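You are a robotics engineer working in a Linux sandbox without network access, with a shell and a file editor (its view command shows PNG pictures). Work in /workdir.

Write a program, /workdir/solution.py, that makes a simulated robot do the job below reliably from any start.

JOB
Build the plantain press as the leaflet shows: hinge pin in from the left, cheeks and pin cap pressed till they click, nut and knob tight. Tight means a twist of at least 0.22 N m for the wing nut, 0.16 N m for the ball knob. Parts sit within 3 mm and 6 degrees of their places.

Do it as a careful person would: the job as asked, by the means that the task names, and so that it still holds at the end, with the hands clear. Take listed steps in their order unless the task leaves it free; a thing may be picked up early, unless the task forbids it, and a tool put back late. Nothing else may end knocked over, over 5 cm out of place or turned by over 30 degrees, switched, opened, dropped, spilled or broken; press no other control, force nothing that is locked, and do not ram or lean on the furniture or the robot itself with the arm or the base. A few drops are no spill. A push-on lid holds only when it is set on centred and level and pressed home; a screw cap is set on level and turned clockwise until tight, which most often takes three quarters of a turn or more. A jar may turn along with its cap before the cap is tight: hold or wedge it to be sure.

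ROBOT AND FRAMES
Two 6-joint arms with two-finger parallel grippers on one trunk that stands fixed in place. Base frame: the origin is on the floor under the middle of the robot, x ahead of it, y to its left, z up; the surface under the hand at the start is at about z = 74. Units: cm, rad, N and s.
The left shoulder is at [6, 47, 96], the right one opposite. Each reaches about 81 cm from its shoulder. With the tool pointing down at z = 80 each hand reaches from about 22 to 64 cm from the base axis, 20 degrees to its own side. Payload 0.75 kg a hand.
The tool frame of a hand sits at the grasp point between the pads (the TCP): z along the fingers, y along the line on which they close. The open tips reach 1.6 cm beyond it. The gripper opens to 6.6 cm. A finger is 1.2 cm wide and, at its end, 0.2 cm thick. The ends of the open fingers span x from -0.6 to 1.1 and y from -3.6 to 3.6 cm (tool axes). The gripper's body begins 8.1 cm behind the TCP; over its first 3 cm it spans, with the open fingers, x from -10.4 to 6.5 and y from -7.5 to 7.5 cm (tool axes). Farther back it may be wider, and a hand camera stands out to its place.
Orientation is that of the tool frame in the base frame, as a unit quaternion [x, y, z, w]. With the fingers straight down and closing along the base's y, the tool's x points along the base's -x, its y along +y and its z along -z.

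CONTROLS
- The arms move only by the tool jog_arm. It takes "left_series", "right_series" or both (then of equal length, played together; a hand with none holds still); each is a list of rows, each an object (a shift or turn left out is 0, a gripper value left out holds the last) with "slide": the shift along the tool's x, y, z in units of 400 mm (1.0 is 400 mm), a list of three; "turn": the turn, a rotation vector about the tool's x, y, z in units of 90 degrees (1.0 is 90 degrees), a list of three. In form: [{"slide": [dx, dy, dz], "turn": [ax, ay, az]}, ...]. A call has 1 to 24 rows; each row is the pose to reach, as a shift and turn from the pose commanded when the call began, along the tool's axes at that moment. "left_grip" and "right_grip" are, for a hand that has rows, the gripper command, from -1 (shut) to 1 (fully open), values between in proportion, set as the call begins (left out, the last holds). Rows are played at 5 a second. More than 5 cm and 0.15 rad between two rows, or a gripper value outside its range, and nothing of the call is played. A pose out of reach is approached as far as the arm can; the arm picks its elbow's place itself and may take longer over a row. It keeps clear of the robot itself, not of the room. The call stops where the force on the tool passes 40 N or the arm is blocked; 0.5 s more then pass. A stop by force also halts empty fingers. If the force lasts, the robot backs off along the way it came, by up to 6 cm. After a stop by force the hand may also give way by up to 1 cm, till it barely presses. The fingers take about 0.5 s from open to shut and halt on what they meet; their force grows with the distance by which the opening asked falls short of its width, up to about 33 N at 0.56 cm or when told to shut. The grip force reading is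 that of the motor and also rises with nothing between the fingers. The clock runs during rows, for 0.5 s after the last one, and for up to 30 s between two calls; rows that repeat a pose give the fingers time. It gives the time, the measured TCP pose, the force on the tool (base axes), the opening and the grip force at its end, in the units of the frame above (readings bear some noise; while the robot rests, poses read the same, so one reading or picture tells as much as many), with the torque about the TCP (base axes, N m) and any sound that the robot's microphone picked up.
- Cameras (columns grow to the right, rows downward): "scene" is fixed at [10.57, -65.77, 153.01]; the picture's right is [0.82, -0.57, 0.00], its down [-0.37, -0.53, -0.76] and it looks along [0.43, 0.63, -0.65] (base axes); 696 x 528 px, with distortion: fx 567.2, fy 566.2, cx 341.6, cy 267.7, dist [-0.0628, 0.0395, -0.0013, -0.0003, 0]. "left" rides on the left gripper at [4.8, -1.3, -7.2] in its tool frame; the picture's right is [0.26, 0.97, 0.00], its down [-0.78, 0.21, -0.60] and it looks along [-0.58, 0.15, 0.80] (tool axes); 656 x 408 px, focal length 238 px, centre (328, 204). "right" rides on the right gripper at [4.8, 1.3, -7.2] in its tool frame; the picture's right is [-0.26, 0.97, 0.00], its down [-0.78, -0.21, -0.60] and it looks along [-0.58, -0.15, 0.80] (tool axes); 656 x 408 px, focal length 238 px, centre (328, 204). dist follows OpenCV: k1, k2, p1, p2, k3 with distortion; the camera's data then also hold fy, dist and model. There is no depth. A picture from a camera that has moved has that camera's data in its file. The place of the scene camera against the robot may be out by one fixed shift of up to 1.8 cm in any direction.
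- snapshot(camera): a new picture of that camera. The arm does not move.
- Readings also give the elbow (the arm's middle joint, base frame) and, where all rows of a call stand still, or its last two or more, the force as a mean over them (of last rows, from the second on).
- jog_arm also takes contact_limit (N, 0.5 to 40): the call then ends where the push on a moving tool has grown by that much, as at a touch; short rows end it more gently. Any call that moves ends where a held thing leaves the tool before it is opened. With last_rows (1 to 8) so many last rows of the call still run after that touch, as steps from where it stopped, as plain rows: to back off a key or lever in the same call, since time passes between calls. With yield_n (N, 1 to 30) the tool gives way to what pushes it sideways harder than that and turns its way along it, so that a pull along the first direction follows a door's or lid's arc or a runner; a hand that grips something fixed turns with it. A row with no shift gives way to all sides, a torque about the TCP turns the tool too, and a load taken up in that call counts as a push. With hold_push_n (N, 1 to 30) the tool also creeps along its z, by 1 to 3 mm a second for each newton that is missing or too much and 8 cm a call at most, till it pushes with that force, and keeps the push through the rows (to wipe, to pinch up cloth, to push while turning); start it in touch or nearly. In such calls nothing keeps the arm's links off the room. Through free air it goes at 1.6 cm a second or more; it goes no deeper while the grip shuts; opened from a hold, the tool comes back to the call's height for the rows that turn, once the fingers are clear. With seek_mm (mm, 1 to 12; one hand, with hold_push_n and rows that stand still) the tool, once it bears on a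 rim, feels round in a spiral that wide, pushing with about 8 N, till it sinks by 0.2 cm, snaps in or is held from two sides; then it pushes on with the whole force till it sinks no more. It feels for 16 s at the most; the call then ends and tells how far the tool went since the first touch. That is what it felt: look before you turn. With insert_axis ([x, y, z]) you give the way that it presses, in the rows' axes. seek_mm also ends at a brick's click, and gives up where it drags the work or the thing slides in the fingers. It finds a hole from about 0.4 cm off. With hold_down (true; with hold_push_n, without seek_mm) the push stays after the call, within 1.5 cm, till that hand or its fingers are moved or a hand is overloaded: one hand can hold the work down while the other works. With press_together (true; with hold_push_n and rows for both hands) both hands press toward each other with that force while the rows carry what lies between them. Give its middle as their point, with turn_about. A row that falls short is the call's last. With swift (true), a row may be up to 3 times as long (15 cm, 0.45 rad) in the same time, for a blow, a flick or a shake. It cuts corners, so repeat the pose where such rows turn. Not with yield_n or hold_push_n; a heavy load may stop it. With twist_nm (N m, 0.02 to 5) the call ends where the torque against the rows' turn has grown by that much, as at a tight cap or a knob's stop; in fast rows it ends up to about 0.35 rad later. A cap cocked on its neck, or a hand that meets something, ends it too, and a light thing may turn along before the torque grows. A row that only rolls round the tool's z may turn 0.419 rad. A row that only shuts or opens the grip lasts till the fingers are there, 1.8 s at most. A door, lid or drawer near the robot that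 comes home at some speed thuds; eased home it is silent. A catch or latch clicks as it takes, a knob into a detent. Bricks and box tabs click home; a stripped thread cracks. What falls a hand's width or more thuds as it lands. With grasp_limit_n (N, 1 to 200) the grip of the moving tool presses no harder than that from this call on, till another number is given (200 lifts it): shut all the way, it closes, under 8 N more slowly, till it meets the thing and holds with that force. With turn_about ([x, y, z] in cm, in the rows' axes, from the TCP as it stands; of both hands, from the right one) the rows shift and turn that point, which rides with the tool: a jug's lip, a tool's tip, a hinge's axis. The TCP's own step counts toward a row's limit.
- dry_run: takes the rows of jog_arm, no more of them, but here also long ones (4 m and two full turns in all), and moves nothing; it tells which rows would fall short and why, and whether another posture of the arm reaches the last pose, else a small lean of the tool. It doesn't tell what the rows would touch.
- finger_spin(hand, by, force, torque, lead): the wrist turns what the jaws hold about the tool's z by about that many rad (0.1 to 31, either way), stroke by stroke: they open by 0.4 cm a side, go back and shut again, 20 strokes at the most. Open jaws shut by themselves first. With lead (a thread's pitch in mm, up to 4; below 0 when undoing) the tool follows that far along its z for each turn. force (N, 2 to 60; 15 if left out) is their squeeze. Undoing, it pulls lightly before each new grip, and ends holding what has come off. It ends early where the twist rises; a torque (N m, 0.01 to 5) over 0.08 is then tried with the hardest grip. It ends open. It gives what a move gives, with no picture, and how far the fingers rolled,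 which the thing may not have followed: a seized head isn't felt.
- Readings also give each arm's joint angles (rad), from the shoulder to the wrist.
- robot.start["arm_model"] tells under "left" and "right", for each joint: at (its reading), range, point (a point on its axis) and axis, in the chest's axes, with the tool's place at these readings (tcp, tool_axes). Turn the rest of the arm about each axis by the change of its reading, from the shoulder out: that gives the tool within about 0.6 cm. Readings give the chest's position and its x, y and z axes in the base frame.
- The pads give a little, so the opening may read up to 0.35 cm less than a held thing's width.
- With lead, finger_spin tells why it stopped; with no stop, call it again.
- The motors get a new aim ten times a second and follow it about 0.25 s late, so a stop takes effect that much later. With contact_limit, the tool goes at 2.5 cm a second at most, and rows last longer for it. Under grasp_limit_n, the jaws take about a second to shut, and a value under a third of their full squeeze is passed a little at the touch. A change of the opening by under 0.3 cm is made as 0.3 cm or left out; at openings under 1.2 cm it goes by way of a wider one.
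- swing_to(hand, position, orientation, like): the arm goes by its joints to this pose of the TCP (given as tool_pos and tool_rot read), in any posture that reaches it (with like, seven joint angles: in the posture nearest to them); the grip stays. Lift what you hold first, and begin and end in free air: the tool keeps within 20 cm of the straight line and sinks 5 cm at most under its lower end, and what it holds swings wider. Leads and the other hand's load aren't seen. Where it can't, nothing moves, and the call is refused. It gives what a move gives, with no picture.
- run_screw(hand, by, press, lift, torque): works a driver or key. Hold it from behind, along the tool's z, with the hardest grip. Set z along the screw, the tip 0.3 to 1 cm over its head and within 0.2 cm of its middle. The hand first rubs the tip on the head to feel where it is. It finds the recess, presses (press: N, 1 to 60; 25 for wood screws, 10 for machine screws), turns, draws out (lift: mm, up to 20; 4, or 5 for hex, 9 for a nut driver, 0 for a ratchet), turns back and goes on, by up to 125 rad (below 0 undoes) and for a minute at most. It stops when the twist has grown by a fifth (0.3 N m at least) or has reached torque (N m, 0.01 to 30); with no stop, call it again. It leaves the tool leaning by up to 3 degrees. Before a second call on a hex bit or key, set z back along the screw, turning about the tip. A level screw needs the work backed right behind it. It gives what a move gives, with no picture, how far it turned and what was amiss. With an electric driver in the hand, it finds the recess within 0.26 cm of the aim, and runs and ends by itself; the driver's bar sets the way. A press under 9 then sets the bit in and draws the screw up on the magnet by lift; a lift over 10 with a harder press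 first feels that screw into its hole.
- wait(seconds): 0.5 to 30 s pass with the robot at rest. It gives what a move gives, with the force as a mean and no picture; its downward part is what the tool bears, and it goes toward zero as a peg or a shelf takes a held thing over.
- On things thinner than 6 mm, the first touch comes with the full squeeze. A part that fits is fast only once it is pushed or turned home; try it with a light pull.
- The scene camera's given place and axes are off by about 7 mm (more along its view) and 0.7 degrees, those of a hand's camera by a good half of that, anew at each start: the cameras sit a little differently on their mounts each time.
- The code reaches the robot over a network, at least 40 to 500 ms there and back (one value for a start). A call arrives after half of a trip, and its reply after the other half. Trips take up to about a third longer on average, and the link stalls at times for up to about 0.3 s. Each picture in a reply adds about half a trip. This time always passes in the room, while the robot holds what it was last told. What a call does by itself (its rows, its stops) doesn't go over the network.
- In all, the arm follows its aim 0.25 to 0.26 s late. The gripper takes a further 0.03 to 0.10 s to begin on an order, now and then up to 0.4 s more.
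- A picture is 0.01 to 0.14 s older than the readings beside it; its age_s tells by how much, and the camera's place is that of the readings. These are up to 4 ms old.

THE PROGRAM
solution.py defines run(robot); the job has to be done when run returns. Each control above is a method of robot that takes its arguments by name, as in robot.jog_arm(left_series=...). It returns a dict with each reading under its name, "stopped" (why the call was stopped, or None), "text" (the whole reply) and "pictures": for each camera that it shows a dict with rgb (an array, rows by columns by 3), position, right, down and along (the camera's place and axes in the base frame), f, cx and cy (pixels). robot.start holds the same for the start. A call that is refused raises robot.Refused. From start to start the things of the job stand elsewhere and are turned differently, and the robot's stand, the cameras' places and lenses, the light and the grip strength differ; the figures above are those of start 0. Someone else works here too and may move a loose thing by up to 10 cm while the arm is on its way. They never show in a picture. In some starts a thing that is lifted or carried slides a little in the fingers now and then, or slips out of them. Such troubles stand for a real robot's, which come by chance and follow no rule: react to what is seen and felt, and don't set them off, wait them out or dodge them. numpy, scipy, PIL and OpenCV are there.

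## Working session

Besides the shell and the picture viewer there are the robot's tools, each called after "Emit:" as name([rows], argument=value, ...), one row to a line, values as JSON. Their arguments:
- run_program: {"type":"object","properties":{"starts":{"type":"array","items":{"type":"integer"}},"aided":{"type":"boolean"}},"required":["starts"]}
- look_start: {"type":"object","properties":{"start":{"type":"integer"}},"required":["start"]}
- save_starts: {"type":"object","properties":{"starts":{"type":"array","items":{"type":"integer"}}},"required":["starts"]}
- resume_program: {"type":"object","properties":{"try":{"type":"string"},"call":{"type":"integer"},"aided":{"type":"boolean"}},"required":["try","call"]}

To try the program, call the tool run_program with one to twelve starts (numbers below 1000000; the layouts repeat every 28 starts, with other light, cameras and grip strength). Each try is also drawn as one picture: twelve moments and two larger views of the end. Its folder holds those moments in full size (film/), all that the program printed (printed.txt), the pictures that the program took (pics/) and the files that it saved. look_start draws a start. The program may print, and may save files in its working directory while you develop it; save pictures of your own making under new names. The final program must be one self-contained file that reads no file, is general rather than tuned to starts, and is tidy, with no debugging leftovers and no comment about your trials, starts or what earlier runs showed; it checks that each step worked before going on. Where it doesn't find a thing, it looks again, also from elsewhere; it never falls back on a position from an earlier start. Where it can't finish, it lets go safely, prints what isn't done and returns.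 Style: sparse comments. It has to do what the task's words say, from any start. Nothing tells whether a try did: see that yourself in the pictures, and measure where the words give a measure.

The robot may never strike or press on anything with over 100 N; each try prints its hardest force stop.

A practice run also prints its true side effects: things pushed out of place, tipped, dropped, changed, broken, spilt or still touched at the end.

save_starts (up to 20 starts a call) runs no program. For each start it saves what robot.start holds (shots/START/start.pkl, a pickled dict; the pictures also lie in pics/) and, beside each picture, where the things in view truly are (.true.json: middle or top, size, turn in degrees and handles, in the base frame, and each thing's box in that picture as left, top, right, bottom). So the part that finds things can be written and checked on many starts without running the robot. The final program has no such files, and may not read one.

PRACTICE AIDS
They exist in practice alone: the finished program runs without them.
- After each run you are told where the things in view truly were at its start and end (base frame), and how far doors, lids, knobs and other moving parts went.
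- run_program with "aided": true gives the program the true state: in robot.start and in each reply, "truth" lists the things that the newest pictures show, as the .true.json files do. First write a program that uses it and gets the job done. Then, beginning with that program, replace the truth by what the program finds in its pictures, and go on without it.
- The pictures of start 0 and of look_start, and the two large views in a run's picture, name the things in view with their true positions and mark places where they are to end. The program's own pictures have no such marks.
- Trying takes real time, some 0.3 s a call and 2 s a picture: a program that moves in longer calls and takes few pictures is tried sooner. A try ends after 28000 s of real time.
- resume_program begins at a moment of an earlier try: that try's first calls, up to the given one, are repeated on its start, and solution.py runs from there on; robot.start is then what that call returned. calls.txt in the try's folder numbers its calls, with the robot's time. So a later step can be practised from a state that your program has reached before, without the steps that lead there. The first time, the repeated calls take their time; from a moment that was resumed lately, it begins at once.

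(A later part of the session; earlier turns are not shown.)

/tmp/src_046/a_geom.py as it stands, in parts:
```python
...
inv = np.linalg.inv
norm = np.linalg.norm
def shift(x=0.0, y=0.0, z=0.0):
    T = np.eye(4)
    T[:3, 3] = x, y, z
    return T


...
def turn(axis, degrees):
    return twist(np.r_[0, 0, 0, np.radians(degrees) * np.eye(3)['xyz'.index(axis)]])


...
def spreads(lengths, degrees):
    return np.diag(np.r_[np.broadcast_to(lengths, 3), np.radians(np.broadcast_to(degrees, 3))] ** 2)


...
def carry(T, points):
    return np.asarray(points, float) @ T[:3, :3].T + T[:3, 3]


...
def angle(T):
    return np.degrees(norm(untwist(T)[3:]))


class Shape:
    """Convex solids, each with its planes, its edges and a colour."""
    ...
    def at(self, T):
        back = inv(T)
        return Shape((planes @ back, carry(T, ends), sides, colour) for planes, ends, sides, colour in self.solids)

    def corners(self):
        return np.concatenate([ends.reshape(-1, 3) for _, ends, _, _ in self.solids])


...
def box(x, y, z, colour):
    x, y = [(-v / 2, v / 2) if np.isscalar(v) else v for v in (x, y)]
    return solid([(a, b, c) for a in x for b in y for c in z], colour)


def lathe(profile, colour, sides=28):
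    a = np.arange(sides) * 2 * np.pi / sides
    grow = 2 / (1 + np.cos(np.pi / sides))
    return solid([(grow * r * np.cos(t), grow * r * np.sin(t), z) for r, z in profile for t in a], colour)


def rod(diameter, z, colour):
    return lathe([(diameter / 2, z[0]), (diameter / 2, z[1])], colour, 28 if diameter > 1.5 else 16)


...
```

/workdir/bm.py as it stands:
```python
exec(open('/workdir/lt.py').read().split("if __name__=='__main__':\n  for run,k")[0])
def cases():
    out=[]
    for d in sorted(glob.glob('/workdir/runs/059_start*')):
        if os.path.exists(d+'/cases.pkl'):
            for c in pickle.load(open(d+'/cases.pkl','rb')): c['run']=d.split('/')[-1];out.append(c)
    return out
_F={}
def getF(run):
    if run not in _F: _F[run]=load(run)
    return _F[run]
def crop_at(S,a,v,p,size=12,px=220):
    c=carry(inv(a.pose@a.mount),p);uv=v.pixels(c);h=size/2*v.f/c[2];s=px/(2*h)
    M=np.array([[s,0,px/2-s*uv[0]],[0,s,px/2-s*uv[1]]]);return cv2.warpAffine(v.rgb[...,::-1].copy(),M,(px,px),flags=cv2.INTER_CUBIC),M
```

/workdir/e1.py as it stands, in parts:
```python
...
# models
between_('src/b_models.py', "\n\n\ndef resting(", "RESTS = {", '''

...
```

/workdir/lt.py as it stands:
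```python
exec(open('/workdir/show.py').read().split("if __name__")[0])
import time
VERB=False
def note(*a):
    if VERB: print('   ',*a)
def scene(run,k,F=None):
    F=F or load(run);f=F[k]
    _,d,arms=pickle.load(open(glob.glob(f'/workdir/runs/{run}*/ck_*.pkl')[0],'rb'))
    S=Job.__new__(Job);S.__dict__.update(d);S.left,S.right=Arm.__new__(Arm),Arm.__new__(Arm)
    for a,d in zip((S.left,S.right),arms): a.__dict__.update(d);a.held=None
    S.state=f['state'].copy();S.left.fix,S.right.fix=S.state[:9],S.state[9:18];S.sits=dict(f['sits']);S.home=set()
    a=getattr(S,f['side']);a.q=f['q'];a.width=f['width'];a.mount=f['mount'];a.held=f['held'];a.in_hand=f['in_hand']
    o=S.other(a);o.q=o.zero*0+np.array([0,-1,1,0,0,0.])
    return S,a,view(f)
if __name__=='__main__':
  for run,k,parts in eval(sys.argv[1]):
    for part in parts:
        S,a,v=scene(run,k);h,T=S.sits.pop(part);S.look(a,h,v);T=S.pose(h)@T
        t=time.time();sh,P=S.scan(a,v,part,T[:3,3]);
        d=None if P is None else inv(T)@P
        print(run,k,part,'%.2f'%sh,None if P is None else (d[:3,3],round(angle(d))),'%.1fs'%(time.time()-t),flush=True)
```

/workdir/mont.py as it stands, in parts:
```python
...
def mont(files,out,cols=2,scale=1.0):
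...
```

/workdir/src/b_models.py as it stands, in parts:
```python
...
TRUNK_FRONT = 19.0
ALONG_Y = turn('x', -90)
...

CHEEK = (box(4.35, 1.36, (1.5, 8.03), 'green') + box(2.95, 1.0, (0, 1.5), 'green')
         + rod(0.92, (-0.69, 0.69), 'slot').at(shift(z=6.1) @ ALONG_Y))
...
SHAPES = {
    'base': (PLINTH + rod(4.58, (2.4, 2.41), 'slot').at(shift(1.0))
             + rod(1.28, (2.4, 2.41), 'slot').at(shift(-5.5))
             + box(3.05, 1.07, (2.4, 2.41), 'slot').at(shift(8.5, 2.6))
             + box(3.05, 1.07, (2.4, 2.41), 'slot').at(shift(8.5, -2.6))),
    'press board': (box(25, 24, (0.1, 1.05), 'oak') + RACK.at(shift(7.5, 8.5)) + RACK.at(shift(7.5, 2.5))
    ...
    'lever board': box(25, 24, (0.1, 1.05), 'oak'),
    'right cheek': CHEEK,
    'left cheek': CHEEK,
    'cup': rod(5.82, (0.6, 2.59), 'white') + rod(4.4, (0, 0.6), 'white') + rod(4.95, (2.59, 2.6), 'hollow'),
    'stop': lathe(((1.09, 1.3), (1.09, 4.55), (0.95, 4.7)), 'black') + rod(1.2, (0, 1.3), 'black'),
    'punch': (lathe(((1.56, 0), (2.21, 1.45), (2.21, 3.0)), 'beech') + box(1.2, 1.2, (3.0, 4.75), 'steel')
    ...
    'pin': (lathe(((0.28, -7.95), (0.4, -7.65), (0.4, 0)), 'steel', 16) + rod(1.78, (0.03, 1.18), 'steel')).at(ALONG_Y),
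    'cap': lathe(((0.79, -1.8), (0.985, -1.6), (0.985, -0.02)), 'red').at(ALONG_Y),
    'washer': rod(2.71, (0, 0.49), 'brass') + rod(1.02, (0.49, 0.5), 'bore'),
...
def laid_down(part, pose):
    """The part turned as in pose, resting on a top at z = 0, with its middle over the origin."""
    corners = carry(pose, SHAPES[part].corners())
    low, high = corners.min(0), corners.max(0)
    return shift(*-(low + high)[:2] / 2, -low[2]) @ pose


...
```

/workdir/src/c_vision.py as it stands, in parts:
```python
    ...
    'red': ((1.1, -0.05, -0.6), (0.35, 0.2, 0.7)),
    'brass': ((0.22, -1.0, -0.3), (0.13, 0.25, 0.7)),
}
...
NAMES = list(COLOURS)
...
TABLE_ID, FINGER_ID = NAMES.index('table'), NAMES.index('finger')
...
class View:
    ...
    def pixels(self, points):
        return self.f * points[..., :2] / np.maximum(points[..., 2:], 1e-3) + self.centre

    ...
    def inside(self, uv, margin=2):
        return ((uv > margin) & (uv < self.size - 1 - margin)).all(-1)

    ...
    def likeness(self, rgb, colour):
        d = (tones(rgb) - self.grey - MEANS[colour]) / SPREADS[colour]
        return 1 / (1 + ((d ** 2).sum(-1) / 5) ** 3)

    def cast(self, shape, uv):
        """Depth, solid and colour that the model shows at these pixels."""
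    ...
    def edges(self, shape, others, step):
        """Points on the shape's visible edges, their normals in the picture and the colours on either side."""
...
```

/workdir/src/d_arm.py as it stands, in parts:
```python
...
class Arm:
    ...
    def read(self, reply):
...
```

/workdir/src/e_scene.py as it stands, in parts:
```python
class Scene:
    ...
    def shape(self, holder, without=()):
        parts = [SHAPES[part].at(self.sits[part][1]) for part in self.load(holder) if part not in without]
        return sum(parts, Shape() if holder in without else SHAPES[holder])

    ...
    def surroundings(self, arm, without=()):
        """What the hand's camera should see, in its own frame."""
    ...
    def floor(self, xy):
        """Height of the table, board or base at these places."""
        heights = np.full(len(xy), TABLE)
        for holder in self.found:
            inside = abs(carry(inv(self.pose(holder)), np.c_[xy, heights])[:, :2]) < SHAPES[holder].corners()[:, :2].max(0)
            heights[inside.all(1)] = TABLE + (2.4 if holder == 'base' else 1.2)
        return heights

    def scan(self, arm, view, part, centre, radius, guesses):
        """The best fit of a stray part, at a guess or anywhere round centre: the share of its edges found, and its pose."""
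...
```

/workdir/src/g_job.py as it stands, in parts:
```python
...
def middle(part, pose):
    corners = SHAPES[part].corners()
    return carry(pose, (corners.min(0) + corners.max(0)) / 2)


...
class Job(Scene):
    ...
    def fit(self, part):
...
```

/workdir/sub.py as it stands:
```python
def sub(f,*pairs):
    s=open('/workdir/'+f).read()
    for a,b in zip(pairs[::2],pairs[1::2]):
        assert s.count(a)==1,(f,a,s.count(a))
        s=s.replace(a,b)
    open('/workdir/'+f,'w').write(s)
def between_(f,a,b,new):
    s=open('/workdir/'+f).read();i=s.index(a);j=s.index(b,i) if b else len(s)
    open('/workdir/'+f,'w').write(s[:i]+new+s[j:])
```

View /workdir/v/a.png

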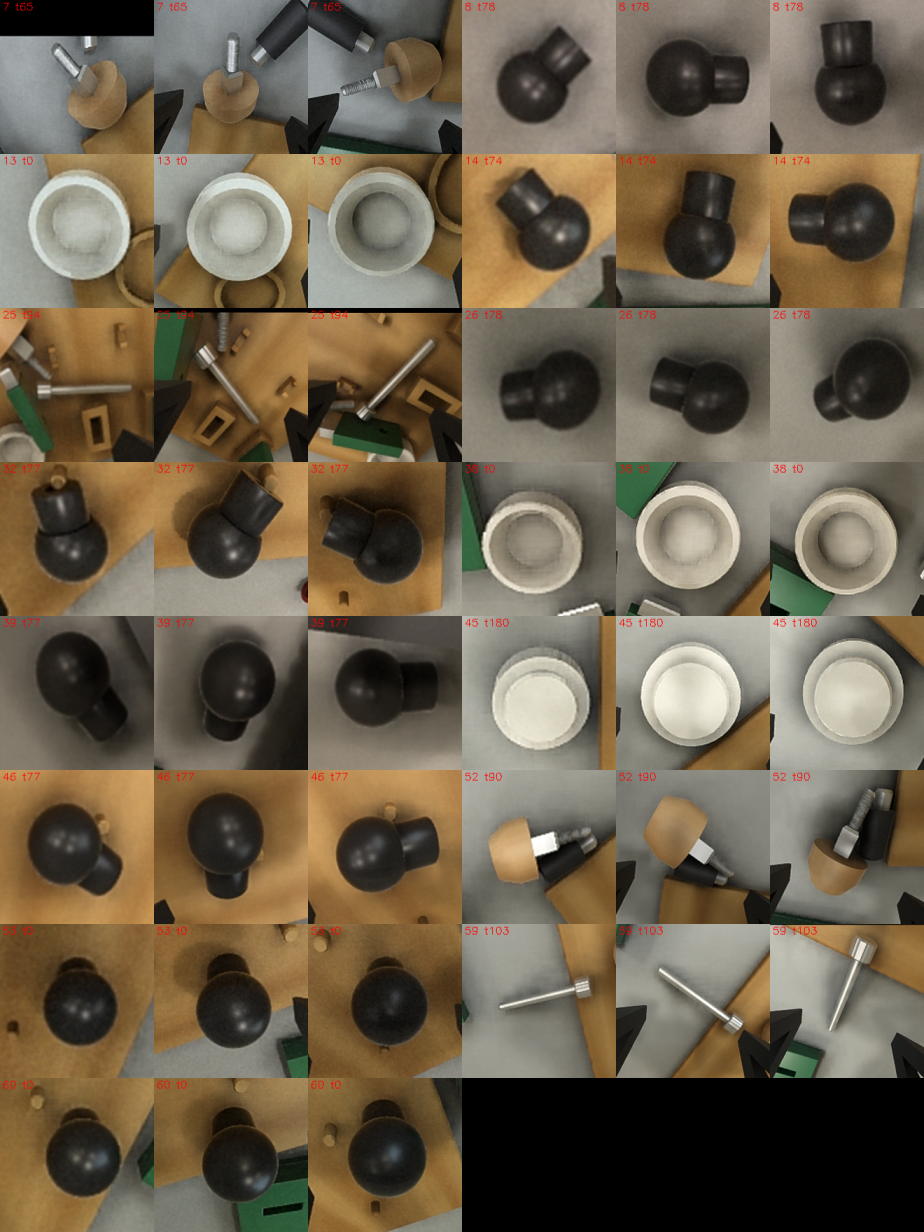

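```bash
cd /workdir; python3 - <<'E'
from sub import *
sub('src/b_models.py',"box(2.95, 1.0, (0, 1.5), 'green')","box(2.95, 1.0, (0, 1.5), 'steel')",
"rod(1.2, (0, 1.3), 'black'),","rod(1.2, (0, 1.3), 'steel'),",
"""    'cap': lathe(((0.79, -1.8), (0.985, -1.6), (0.985, -0.02)), 'red').at(ALONG_Y),""",
"""    'cap': (lathe(((0.79, -1.8), (0.985, -1.6), (0.985, -0.02)), 'red') + rod(0.88, (-0.02, -0.01), 'socket')).at(ALONG_Y),""")
sub('src/c_vision.py',"    'brass':","    'socket': ((0.85, -0.05, -1.5), (0.35, 0.2, 0.5)),\n    'brass':")
E
cat > ns.py <<'E'
P=dict(c=0.16,acr=5,neutral=0.3,crease=0.1,off=2.0,mirror=0.5)
def attitudes(part, step):
    """Turns of a part that look different, about step degrees apart, each laid on a top at z = 0."""
    span = 360 if part == 'lever' else 180 if part in ('nut', 'left cheek', 'right cheek') else 1
    return [turn('z', yaw) @ laid_down(part, turn('x', tilt - 90 * (part in ('pin', 'cap'))) @ turn('z', spin))
            for tilt in range(0, 181, step) for spin in range(0, span, step)
            for yaw in np.linspace(0, 360, int(360 / step * np.sin(np.radians(tilt))) + 1, endpoint=False)]


class Scan:
    """A picture made ready for the search for one part: how much each pixel looks like an edge of each colour and direction."""

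    def __init__(self, view, camera, shape, others):
        self.view, self.camera, self.shape, self.others = view, camera, shape, others
        uv = np.mgrid[2:view.size[1] + 2:4, 2:view.size[0] + 2:4][::-1].transpose(1, 2, 0)
        depth, _, colour = view.cast(others, uv.reshape(-1, 2))
        self.front = (depth + np.where(colour == NAMES.index('oak'), 1.0, 0.3)).reshape(uv.shape[:2])
        logs = np.log(view.image + 12)
        gx, gy = cv2.Sobel(logs, -1, 1, 0) / 3, cv2.Sobel(logs, -1, 0, 1) / 3
        colours = [TABLE_ID] + sorted({NAMES.index(s[3]) for s in shape.solids})
        likes = [view.likeness(view.image, c).astype(np.float32) if c != TABLE_ID else np.ones_like(gx[..., 0]) for c in colours]
        self.layer = np.array([colours.index(c) if c in colours else 0 for c in range(len(NAMES))])
        points, normals, _ = view.edges(others, Shape(), 1.5)
        pixels, self.cues = view.pixels(points).round().astype(int), []
        for a in np.arange(16) * np.pi / 8:
            x, y = float(np.cos(a)), float(np.sin(a))
            along, across = ((x * gx + y * gy) ** 2).sum(-1), ((x * gy - y * gx) ** 2).sum(-1)
            known = np.zeros_like(along)
            known[tuple(pixels[abs(normals @ (x, y)) > 0.9].T[::-1])] = 1
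            edge = np.minimum(along / (along + P['acr'] * across + P['c'] ** 2), 1 - 0.7 * cv2.dilate(known, np.ones((7, 7))))
            back = np.array([[1, 0, P['off'] * x], [0, 1, P['off'] * y]])
            self.cues.append([edge * cv2.warpAffine(like, back, edge.shape[::-1]) for like in likes])
        self.blurred = {}

    def score(self, pose, shifts, slack):
        """How well the part shows at this pose when moved by each of these shifts; its edges may be off by slack."""
        view, pose = self.view, inv(self.camera) @ pose
        scale = view.f / max(pose[2, 3], 5)
        points, normal, colour = view.edges(self.shape.at(pose), Shape(), max(2 * slack * scale, 2))
        size = 2 * int(min(slack * scale, 6)) + 1
        if size not in self.blurred:
            self.blurred[size] = np.array([[cv2.dilate(c, np.ones((size, size))) for c in cues] for cues in self.cues])
        way = np.round(np.arctan2(normal[:, 1], normal[:, 0]) * 8 / np.pi).astype(int)
        points = points + (shifts @ self.camera[:3, :3])[:, None]
        uv = view.pixels(points)
        u, v = np.clip(uv + 0.5, 0, view.size - 1).astype(int).transpose(2, 0, 1)
        cues, (first, second) = self.blurred[size], self.layer[colour]
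        gain = np.minimum(cues[way % 16, first, v, u], cues[(way + 8) % 16, second, v, u]) - np.where(first == second, P['crease'], P['neutral'])
        seen = view.inside(uv) & (points[..., 2] < self.front[v // 4, u // 4])
        return (seen * gain).sum(1) * max(2 * slack * scale, 2) / scale / self.girth
def girth(part):
    s=np.sort(np.ptp(SHAPES[part].corners(),axis=0));return 2*(s[2]+s[1])
def mk(S,a,v,part):
    s=Scan(v,a.pose@a.mount,SHAPES[part],S.surroundings(a,[part]));s.girth=girth(part);return s
def spots(S,scan,part,centre,radius):
    cell=np.clip(girth(part)/60,0.25,0.8)
    xy = np.mgrid[-radius:radius:cell, -radius:radius:cell].reshape(2, -1).T + centre[:2]
    places = np.c_[xy, S.floor(xy)];v=scan.view
    places = places[v.inside(v.pixels(carry(inv(scan.camera), places))) & (xy[:, 0] > TRUNK_FRONT)]
    patch = np.unique(places[:, :2] // 8, axis=0, return_inverse=True)[1].ravel();found=[];rests=attitudes(part,30)
    for near in (places[patch == k] for k in range(patch.max() + 1)):
        mid=near.mean(0);sc=np.array([scan.score(shift(*mid)@r,near-mid,cell) for r in rests])
        i,j=np.unravel_index(sc.argmax(),sc.shape);found.append((sc[i,j],shift(*near[j])@rests[i]))
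    return sorted(found,key=lambda t:-t[0])
E
cat > b2.py <<'E'
exec(open('/workdir/bm.py').read());exec(open('/workdir/ns.py').read())
C=cases();want=sys.argv[1:]
for i,c in enumerate(C):
    t=c['truth'];part=c['part'];p=np.array(t['centre'])
    if any(w in part for w in want):
        S,a,v=scene(c['run'],c['views'][-3],getF(c['run']));S.sits.pop(part,None);t0=time.time()
        cam=a.pose@a.mount;ray=cam[:3,:3]@[0,-.33,1];ctr=cam[:3,3]+ray*(76-cam[2,3])/ray[2]
        f=spots(S,mk(S,a,v,part),part,ctr,14)
        good=[s for s,T in f if norm(middle(part,T)-p)<2.5];bad=[(s,T) for s,T in f if norm(middle(part,T)-p)>=2.5+girth(part)/10]
        print(i,part,t['tilt'],'good %.2f bad %.2f'%(max(good,default=0),bad[0][0]),middle(part,bad[0][1]),'%.1fs'%(time.time()-t0),flush=True)
E
export OMP_NUM_THREADS=1; (python3 b2.py cheek stop cup pin punch > /tmp/o1 2>&1 &  python3 b2.py nut washer cap knob > /tmp/o2 2>&1; wait); cat /tmp/o1 /tmp/o2 | sort -k2,2 -s
```

```text
6 cap 0 good 0.76 bad 0.00 [36.95 13.63 74.89] 1.4s
12 cap 90 good 0.76 bad 0.00 [47.75 -0.02 75.17] 1.7s
19 cap 90 good 0.80 bad 0.00 [57.15 -5.56 76.5 ] 1.7s
24 cap 90 good 0.70 bad 0.00 [ 60.12 -11.04  76.09] 1.7s
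31 cap 90 good 0.73 bad 0.00 [39.86 10.84 77.66] 1.9s
37 cap 180 good 0.99 bad 0.00 [34.11  9.31 77.3 ] 1.7s
44 cap 90 good 0.63 bad 0.00 [ 37.07 -24.16  76.19] 1.7s
51 cap 0 good 0.70 bad 0.02 [57.03 -8.62 76.5 ] 1.9s
58 cap 90 good 0.88 bad 0.00 [31.75 -2.87 74.89] 1.5s
13 cup 0 good 1.40 bad 0.46 [50.21 40.31 78.12] 1.8s
38 cup 0 good 1.37 bad 0.34 [56.26 17.4  75.3 ] 2.1s
45 cup 180 good 1.45 bad 0.41 [23.6   7.75 78.98] 2.3s
8 knob 78 good 0.60 bad 0.13 [20.08  4.44 75.87] 1.5s
14 knob 74 good 0.57 bad 0.13 [39.78  0.9  75.87] 1.7s
26 knob 78 good 0.72 bad 0.06 [61.5  -5.28 75.87] 1.7s
32 knob 77 good 0.61 bad 0.05 [46.29  4.41 78.79] 2.0s
39 knob 77 good 0.71 bad 0.02 [33.7   4.72 78.87] 1.7s
46 knob 77 good 0.67 bad 0.07 [ 64.14 -13.49  75.87] 2.0s
53 knob 0 good 0.55 bad 0.07 [41.99  0.25 76.39] 2.1s
60 knob 0 good 0.69 bad 0.05 [62.25 -7.99 75.87] 2.0s
15 left cheek 90 good 0.56 bad 0.33 [47.08 13.57 77.46] 6.3s
27 left cheek 121 good 0.74 bad 0.21 [66.11 40.59 79.52] 8.3s
47 left cheek 60 good 0.87 bad 0.15 [47.83 39.13 78.66] 9.0s
4 nut 0 good 0.85 bad 0.36 [43.66 15.89 75.8 ] 13.2s
11 nut 0 good 0.82 bad 0.60 [26.05  7.72 77.77] 12.4s
17 nut 180 good 0.89 bad 0.34 [32.74  0.65 76.18] 11.1s
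22 nut 82 good 0.75 bad 0.29 [30.54  3.6  76.18] 13.8s
29 nut 85 good 0.94 bad 0.54 [27.08  7.73 78.38] 14.8s
35 nut 18 good 0.84 bad 0.39 [40.08 -1.21 76.9 ] 14.9s
42 nut 0 good 0.70 bad 0.69 [26.1   7.16 77.77] 13.9s
49 nut 0 good 0.66 bad 0.69 [27.97  4.97 77.85] 13.5s
56 nut 124 good 0.88 bad 0.47 [31.95 -0.07 75.8 ] 16.3s
25 pin 94 good 0.73 bad 0.37 [55.99 31.31 76.09] 1.4s
59 pin 103 good 0.56 bad 0.30 [54.21 35.81 78.26] 1.4s
7 punch 65 good 0.91 bad 0.36 [44.6   2.09 78.55] 1.4s
52 punch 90 good 0.58 bad 0.13 [49.86 32.11 78.54] 1.9s
0 right cheek 90 good 0.96 bad 0.12 [50.27 14.22 78.02] 8.0s
2 right cheek 90 good 0.95 bad 0.32 [41.15  6.57 77.09] 7.5s
9 right cheek 96 good 0.91 bad 0.33 [61.79 31.47 79.13] 6.7s
20 right cheek 90 good 0.35 bad 0.15 [47.75 19.07 78.32] 6.5s
33 right cheek 90 good 0.91 bad 0.47 [55.   17.82 78.32] 7.7s
40 right cheek 90 good 0.63 bad 0.17 [44.5  16.48 77.73] 7.9s
54 right cheek 90 good 0.74 bad 0.05 [64.1  23.65 76.44] 8.8s
1 stop 90 good 0.65 bad 0.04 [46.36 39.54 77.54] 1.8s
3 stop 90 good 0.80 bad 0.11 [35.69 13.74 77.49] 1.9s
10 stop 90 good 0.62 bad 0.06 [48.08 47.17 76.29] 1.7s
16 stop 91 good 0.79 bad 0.05 [54.39 54.24 76.51] 1.7s
21 stop 90 good 0.65 bad 0.10 [51.57 38.26 77.25] 2.2s
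28 stop 90 good 0.65 bad 0.05 [55.86 47.95 77.25] 2.0s
34 stop 90 good 0.60 bad 0.07 [50.19 49.64 75.09] 2.0s
41 stop 90 good 0.69 bad 0.05 [44.57 86.59 75.7 ] 2.4s
48 stop 90 good 0.56 bad 0.04 [58.91 26.11 76.9 ] 2.6s
55 stop 90 good 0.81 bad 0.04 [50.29 49.04 77.25] 2.3s
5 washer 0 good 0.77 bad 0.30 [ 47.54 -12.51  76.1 ] 1.6s
18 washer 0 good 0.80 bad 0.23 [ 42.91 -11.47  76.1 ] 1.9s
23 washer 0 good 0.92 bad 0.16 [44.6  -2.76 76.09] 2.0s
30 washer 18 good 0.90 bad 0.32 [ 44.05 -13.14  76.56] 2.1s
36 washer 0 good 0.94 bad 0.25 [ 39.96 -12.55  76.5 ] 1.9s
43 washer 10 good 0.77 bad 0.23 [45.97 -8.83 76.5 ] 2.0s
50 washer 0 good 0.88 bad 0.27 [ 42.05 -15.73  76.1 ] 1.9s
57 washer 0 good 0.96 bad 0.09 [48.37 -4.62 76.56] 2.0s
```

```bash
cd /workdir; cat >> ns.py <<'E'
def study(S,scans,part,centre):
    cell=np.clip(girth(part)/60,0.25,0.8)
    grid=cell*np.mgrid[-5:6,-5:6,-4:5].reshape(3,-1).T;tries=[]
    low=S.floor(centre[None,:2]+[[0,0],[2,0],[-2,0],[0,2],[0,-2]]).min()-0.7
    for rest in attitudes(part,P.get('step',18)):
        pose=shift(*centre-middle(part,rest))@rest
        shifts=grid[grid[:,2]+(pose-rest)[2,3]>low]
        if len(shifts):
            sc=np.mean([s.score(pose,shifts,cell*P.get('sl',.8)) for s in scans],0);tries.append((sc.max(),shift(*shifts[sc.argmax()])@pose))
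    tries.sort(key=lambda t:-t[0]);picks=[]
    for s,T in tries:
        if len(picks)<10 and all(angle(inv(T)@U)>25 for U in picks): picks.append(T)
    fits=[]
    for pose in picks:
        spread=spreads(cell,8);sc=[]
        for s in scans+scans:
            p,share,left=s.view.fit(s.shape,inv(s.camera)@pose,spread,s.others,8,step=2)
            pose=s.camera@p;spread=left+spreads(P.get('w',0.12),P.get('a',1.5))
            sc.append(s.score(pose,np.zeros((1,3)),0.08)[0])
        fits.append((np.mean(sc[len(scans):]),pose))
    return sorted(fits,key=lambda t:-t[0]),tries[0]
def axis(part,T): return T[:3,1] if part in('pin','cap') else T[:3,2]
E
cat > b3.py <<'E'
exec(open('/workdir/bm.py').read());exec(open('/workdir/ns.py').read())
C=cases();want=sys.argv[2:];ims=[];P.update(eval(os.environ.get('P','{}')))
for i,c in enumerate(C):
    t=c['truth'];part=c['part'];p=np.array(t['centre'])
    if any(w in part for w in want):
        scans=[];sv=[]
        for k in c['views'][-3:]:
            S,a,v=scene(c['run'],k,getF(c['run']));S.sits.pop(part,None);scans.append(mk(S,a,v,part));sv.append((S,a,v))
        t0=time.time()
        f=spots(S,scans[0],part,p,2.5)
        fits,co=study(S,scans[P.get('first',1):],part,middle(part,f[0][1]));s,T=fits[0]
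        other=[s2 for s2,U in fits if axis(part,U)@axis(part,T)<0.9]
        tilt=np.degrees(np.arccos(axis(part,T)[2]))
        print(i,part,'tilt %d %d'%(t['tilt'],tilt),'coarse %.2f fine %.2f next %.2f'%(co[0],s,max(other,default=0)),middle(part,T)-p,'%.1fs'%(time.time()-t0),flush=True)
        for S,a,v in sv[1:]:
            im,M=crop_at(S,a,v,p,max(6,1.5*np.ptp(SHAPES[part].corners(),axis=0).max()),160)
            pts=v.edges(SHAPES[part].at(inv(a.pose@a.mount)@T),Shape(),2)[0]
            for u in v.pixels(pts)@M[:,:2].T+M[:,2]: cv2.circle(im,(int(u[0]),int(u[1])),0,(255,255,0),-1)
            cv2.putText(im,f"{i}",(3,14),0,.5,(0,0,255),1);ims.append(im)
mont(ims,f'/workdir/v/{sys.argv[1]}.png',8)
E
export OMP_NUM_THREADS=1; (python3 b3.py a cheek stop cup pin punch > /tmp/o1 2>&1 &  python3 b3.py b nut washer cap knob > /tmp/o2 2>&1; wait); cat /tmp/o1 /tmp/o2 | sort -k2,2 -s
```

```text
6 cap tilt 0 2 coarse 0.74 fine 0.65 next 0.31 [-0.14 -0.02 -0.15] 1.7s
12 cap tilt 90 88 coarse 0.75 fine 0.52 next 0.43 [-0.37 -0.14 -0.01] 1.9s
19 cap tilt 90 89 coarse 0.77 fine 0.64 next 0.62 [ 0.11 -0.28  0.15] 1.8s
24 cap tilt 90 88 coarse 0.73 fine 0.49 next 0.43 [ 1.22  0.5  -0.48] 1.5s
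31 cap tilt 90 111 coarse 0.87 fine 0.72 next 0.69 [ 0.21 -0.4  -0.27] 1.8s
37 cap tilt 180 0 coarse 0.95 fine 0.80 next 0.33 [-0.52  0.24 -0.09] 2.0s
44 cap tilt 90 31 coarse 0.52 fine 0.26 next 0.24 [ 0.38 -0.36 -0.23] 1.6s
51 cap tilt 0 1 coarse 0.77 fine 0.58 next 0.37 [ 0.11  0.07 -0.1 ] 2.0s
58 cap tilt 90 90 coarse 0.87 fine 0.76 next 0.49 [-0.18  0.15  0.05] 1.7s
13 cup tilt 0 0 coarse 1.32 fine 1.12 next 0.76 [-0.43  0.25 -0.04] 4.3s
38 cup tilt 0 0 coarse 1.37 fine 1.11 next 0.91 [ 0.01 -0.26 -0.06] 3.3s
45 cup tilt 180 177 coarse 1.36 fine 1.16 next 0.90 [ 0.38 -0.09 -0.05] 3.0s
8 knob tilt 78 76 coarse 0.59 fine 0.57 next 0.46 [ 0.01  0.12 -0.01] 2.4s
14 knob tilt 74 71 coarse 0.61 fine 0.48 next 0.34 [-0.44 -0.04 -0.01] 2.4s
26 knob tilt 78 76 coarse 0.67 fine 0.61 next 0.47 [ 0.57  0.52 -0.03] 2.3s
32 knob tilt 77 76 coarse 0.46 fine 0.36 next 0.27 [-0.03 -0.55  0.  ] 2.7s
39 knob tilt 77 75 coarse 0.65 fine 0.56 next 0.41 [-0.17 -0.08 -0.21] 2.4s
46 knob tilt 77 75 coarse 0.61 fine 0.50 next 0.40 [ 0.23 -0.15  0.04] 2.9s
53 knob tilt 0 11 coarse 0.44 fine 0.38 next 0.33 [ 0.19  0.15 -0.01] 2.5s
60 knob tilt 0 0 coarse 0.49 fine 0.42 next 0.36 [-0.36  0.17  0.04] 2.5s
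15 left cheek tilt 90 89 coarse 0.72 fine 0.61 next 0.54 [ 0.41  0.15 -0.03] 16.4s
27 left cheek tilt 121 120 coarse 0.94 fine 0.79 next 0.53 [ 0.57  0.53 -0.01] 18.5s
47 left cheek tilt 60 60 coarse 0.54 fine 0.68 next 0.26 [-0.26  0.31  0.06] 18.1s
4 nut tilt 0 0 coarse 0.56 fine 0.38 next 0.13 [-0.03  0.04 -0.01] 13.4s
11 nut tilt 0 0 coarse 0.75 fine 0.49 next 0.20 [-0.36 -0.15  0.02] 16.3s
17 nut tilt 180 2 coarse 0.88 fine 0.64 next 0.60 [ 0.13 -0.27  0.99] 12.7s
22 nut tilt 82 89 coarse 0.81 fine 0.53 next 0.31 [0.11 1.05 0.23] 12.3s
29 nut tilt 85 83 coarse 0.90 fine 0.82 next 0.33 [-0.16 -0.35  0.24] 12.2s
35 nut tilt 18 16 coarse 0.91 fine 0.78 next 0.34 [-0.46  0.34 -0.25] 14.4s
42 nut tilt 0 1 coarse 0.78 fine 0.63 next 0.31 [ 0.32 -0.09  0.11] 17.7s
49 nut tilt 0 2 coarse 0.76 fine 0.67 next 0.39 [-0.06  0.16  0.1 ] 17.9s
56 nut tilt 124 121 coarse 0.89 fine 0.77 next 0.62 [-0.28  0.12  0.07] 15.5s
25 pin tilt 94 84 coarse 0.67 fine 0.64 next 0.44 [ 0.4   0.64 -0.21] 2.4s
59 pin tilt 103 72 coarse 0.62 fine 0.46 next 0.46 [-0.46  0.46 -0.29] 2.3s
7 punch tilt 65 65 coarse 0.99 fine 0.77 next 0.43 [ 0.28  0.13 -0.06] 3.4s
52 punch tilt 90 89 coarse 0.78 fine 0.69 next 0.20 [-0.17  0.1  -0.02] 2.9s
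0 right cheek tilt 90 89 coarse 1.01 fine 1.08 next 0.60 [ 0.28  0.63 -0.12] 6.6s
2 right cheek tilt 90 89 coarse 0.85 fine 0.84 next 0.28 [1.04 0.73 0.02] 20.3s
9 right cheek tilt 96 95 coarse 0.92 fine 0.86 next 0.61 [-0.36  0.71 -0.22] 6.4s
20 right cheek tilt 90 22 coarse 0.46 fine 0.26 next 0.11 [1.57 0.57 1.9 ] 20.1s
33 right cheek tilt 90 88 coarse 0.98 fine 0.95 next 0.72 [ 0.13 -0.59 -0.01] 9.6s
40 right cheek tilt 90 90 coarse 0.93 fine 0.83 next 0.49 [0.9  0.71 0.01] 12.3s
54 right cheek tilt 90 87 coarse 0.91 fine 0.85 next 0.39 [-0.35  1.22 -0.11] 10.2s
1 stop tilt 90 82 coarse 0.73 fine 0.70 next 0.43 [ 0.38  0.05 -0.3 ] 2.5s
3 stop tilt 90 83 coarse 0.65 fine 0.68 next 0.43 [ 0.97  0.51 -0.04] 2.4s
10 stop tilt 90 86 coarse 0.66 fine 0.67 next 0.39 [-0.28  0.34 -0.17] 2.2s
16 stop tilt 91 83 coarse 0.69 fine 0.70 next 0.44 [ 0.4   0.08 -0.1 ] 2.4s
21 stop tilt 90 82 coarse 0.71 fine 0.66 next 0.42 [ 0.73  0.29 -0.2 ] 1.9s
28 stop tilt 90 89 coarse 0.67 fine 0.65 next 0.39 [ 0.79  0.33 -0.06] 2.4s
34 stop tilt 90 84 coarse 0.73 fine 0.64 next 0.35 [ 0.32 -0.51 -0.1 ] 2.5s
41 stop tilt 90 86 coarse 0.71 fine 0.70 next 0.43 [-0.06  1.23 -0.3 ] 2.3s
48 stop tilt 90 84 coarse 0.62 fine 0.53 next 0.34 [-0.31  0.35 -0.19] 2.2s
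55 stop tilt 90 88 coarse 0.69 fine 0.65 next 0.36 [-0.36  0.99 -0.13] 2.2s
5 washer tilt 0 0 coarse 0.91 fine 0.87 next 0.61 [-0.08  0.12  0.09] 1.9s
18 washer tilt 0 0 coarse 0.93 fine 0.81 next 0.67 [ 0.11 -0.18  0.28] 2.3s
23 washer tilt 0 0 coarse 0.86 fine 0.69 next 0.54 [-0.09  0.89  0.21] 2.2s
30 washer tilt 18 19 coarse 0.97 fine 0.85 next 0.68 [ 0.02 -0.35  0.21] 1.7s
36 washer tilt 0 3 coarse 0.98 fine 0.89 next 0.00 [-0.52  0.27  0.19] 2.4s
43 washer tilt 10 9 coarse 0.81 fine 0.76 next 0.69 [ 0.29 -0.15  0.19] 2.0s
50 washer tilt 0 3 coarse 0.98 fine 0.91 next 0.00 [0.05 0.09 0.33] 2.3s
57 washer tilt 0 1 coarse 0.99 fine 0.92 next 0.00 [-0.22  0.11  0.13] 1.7s
```

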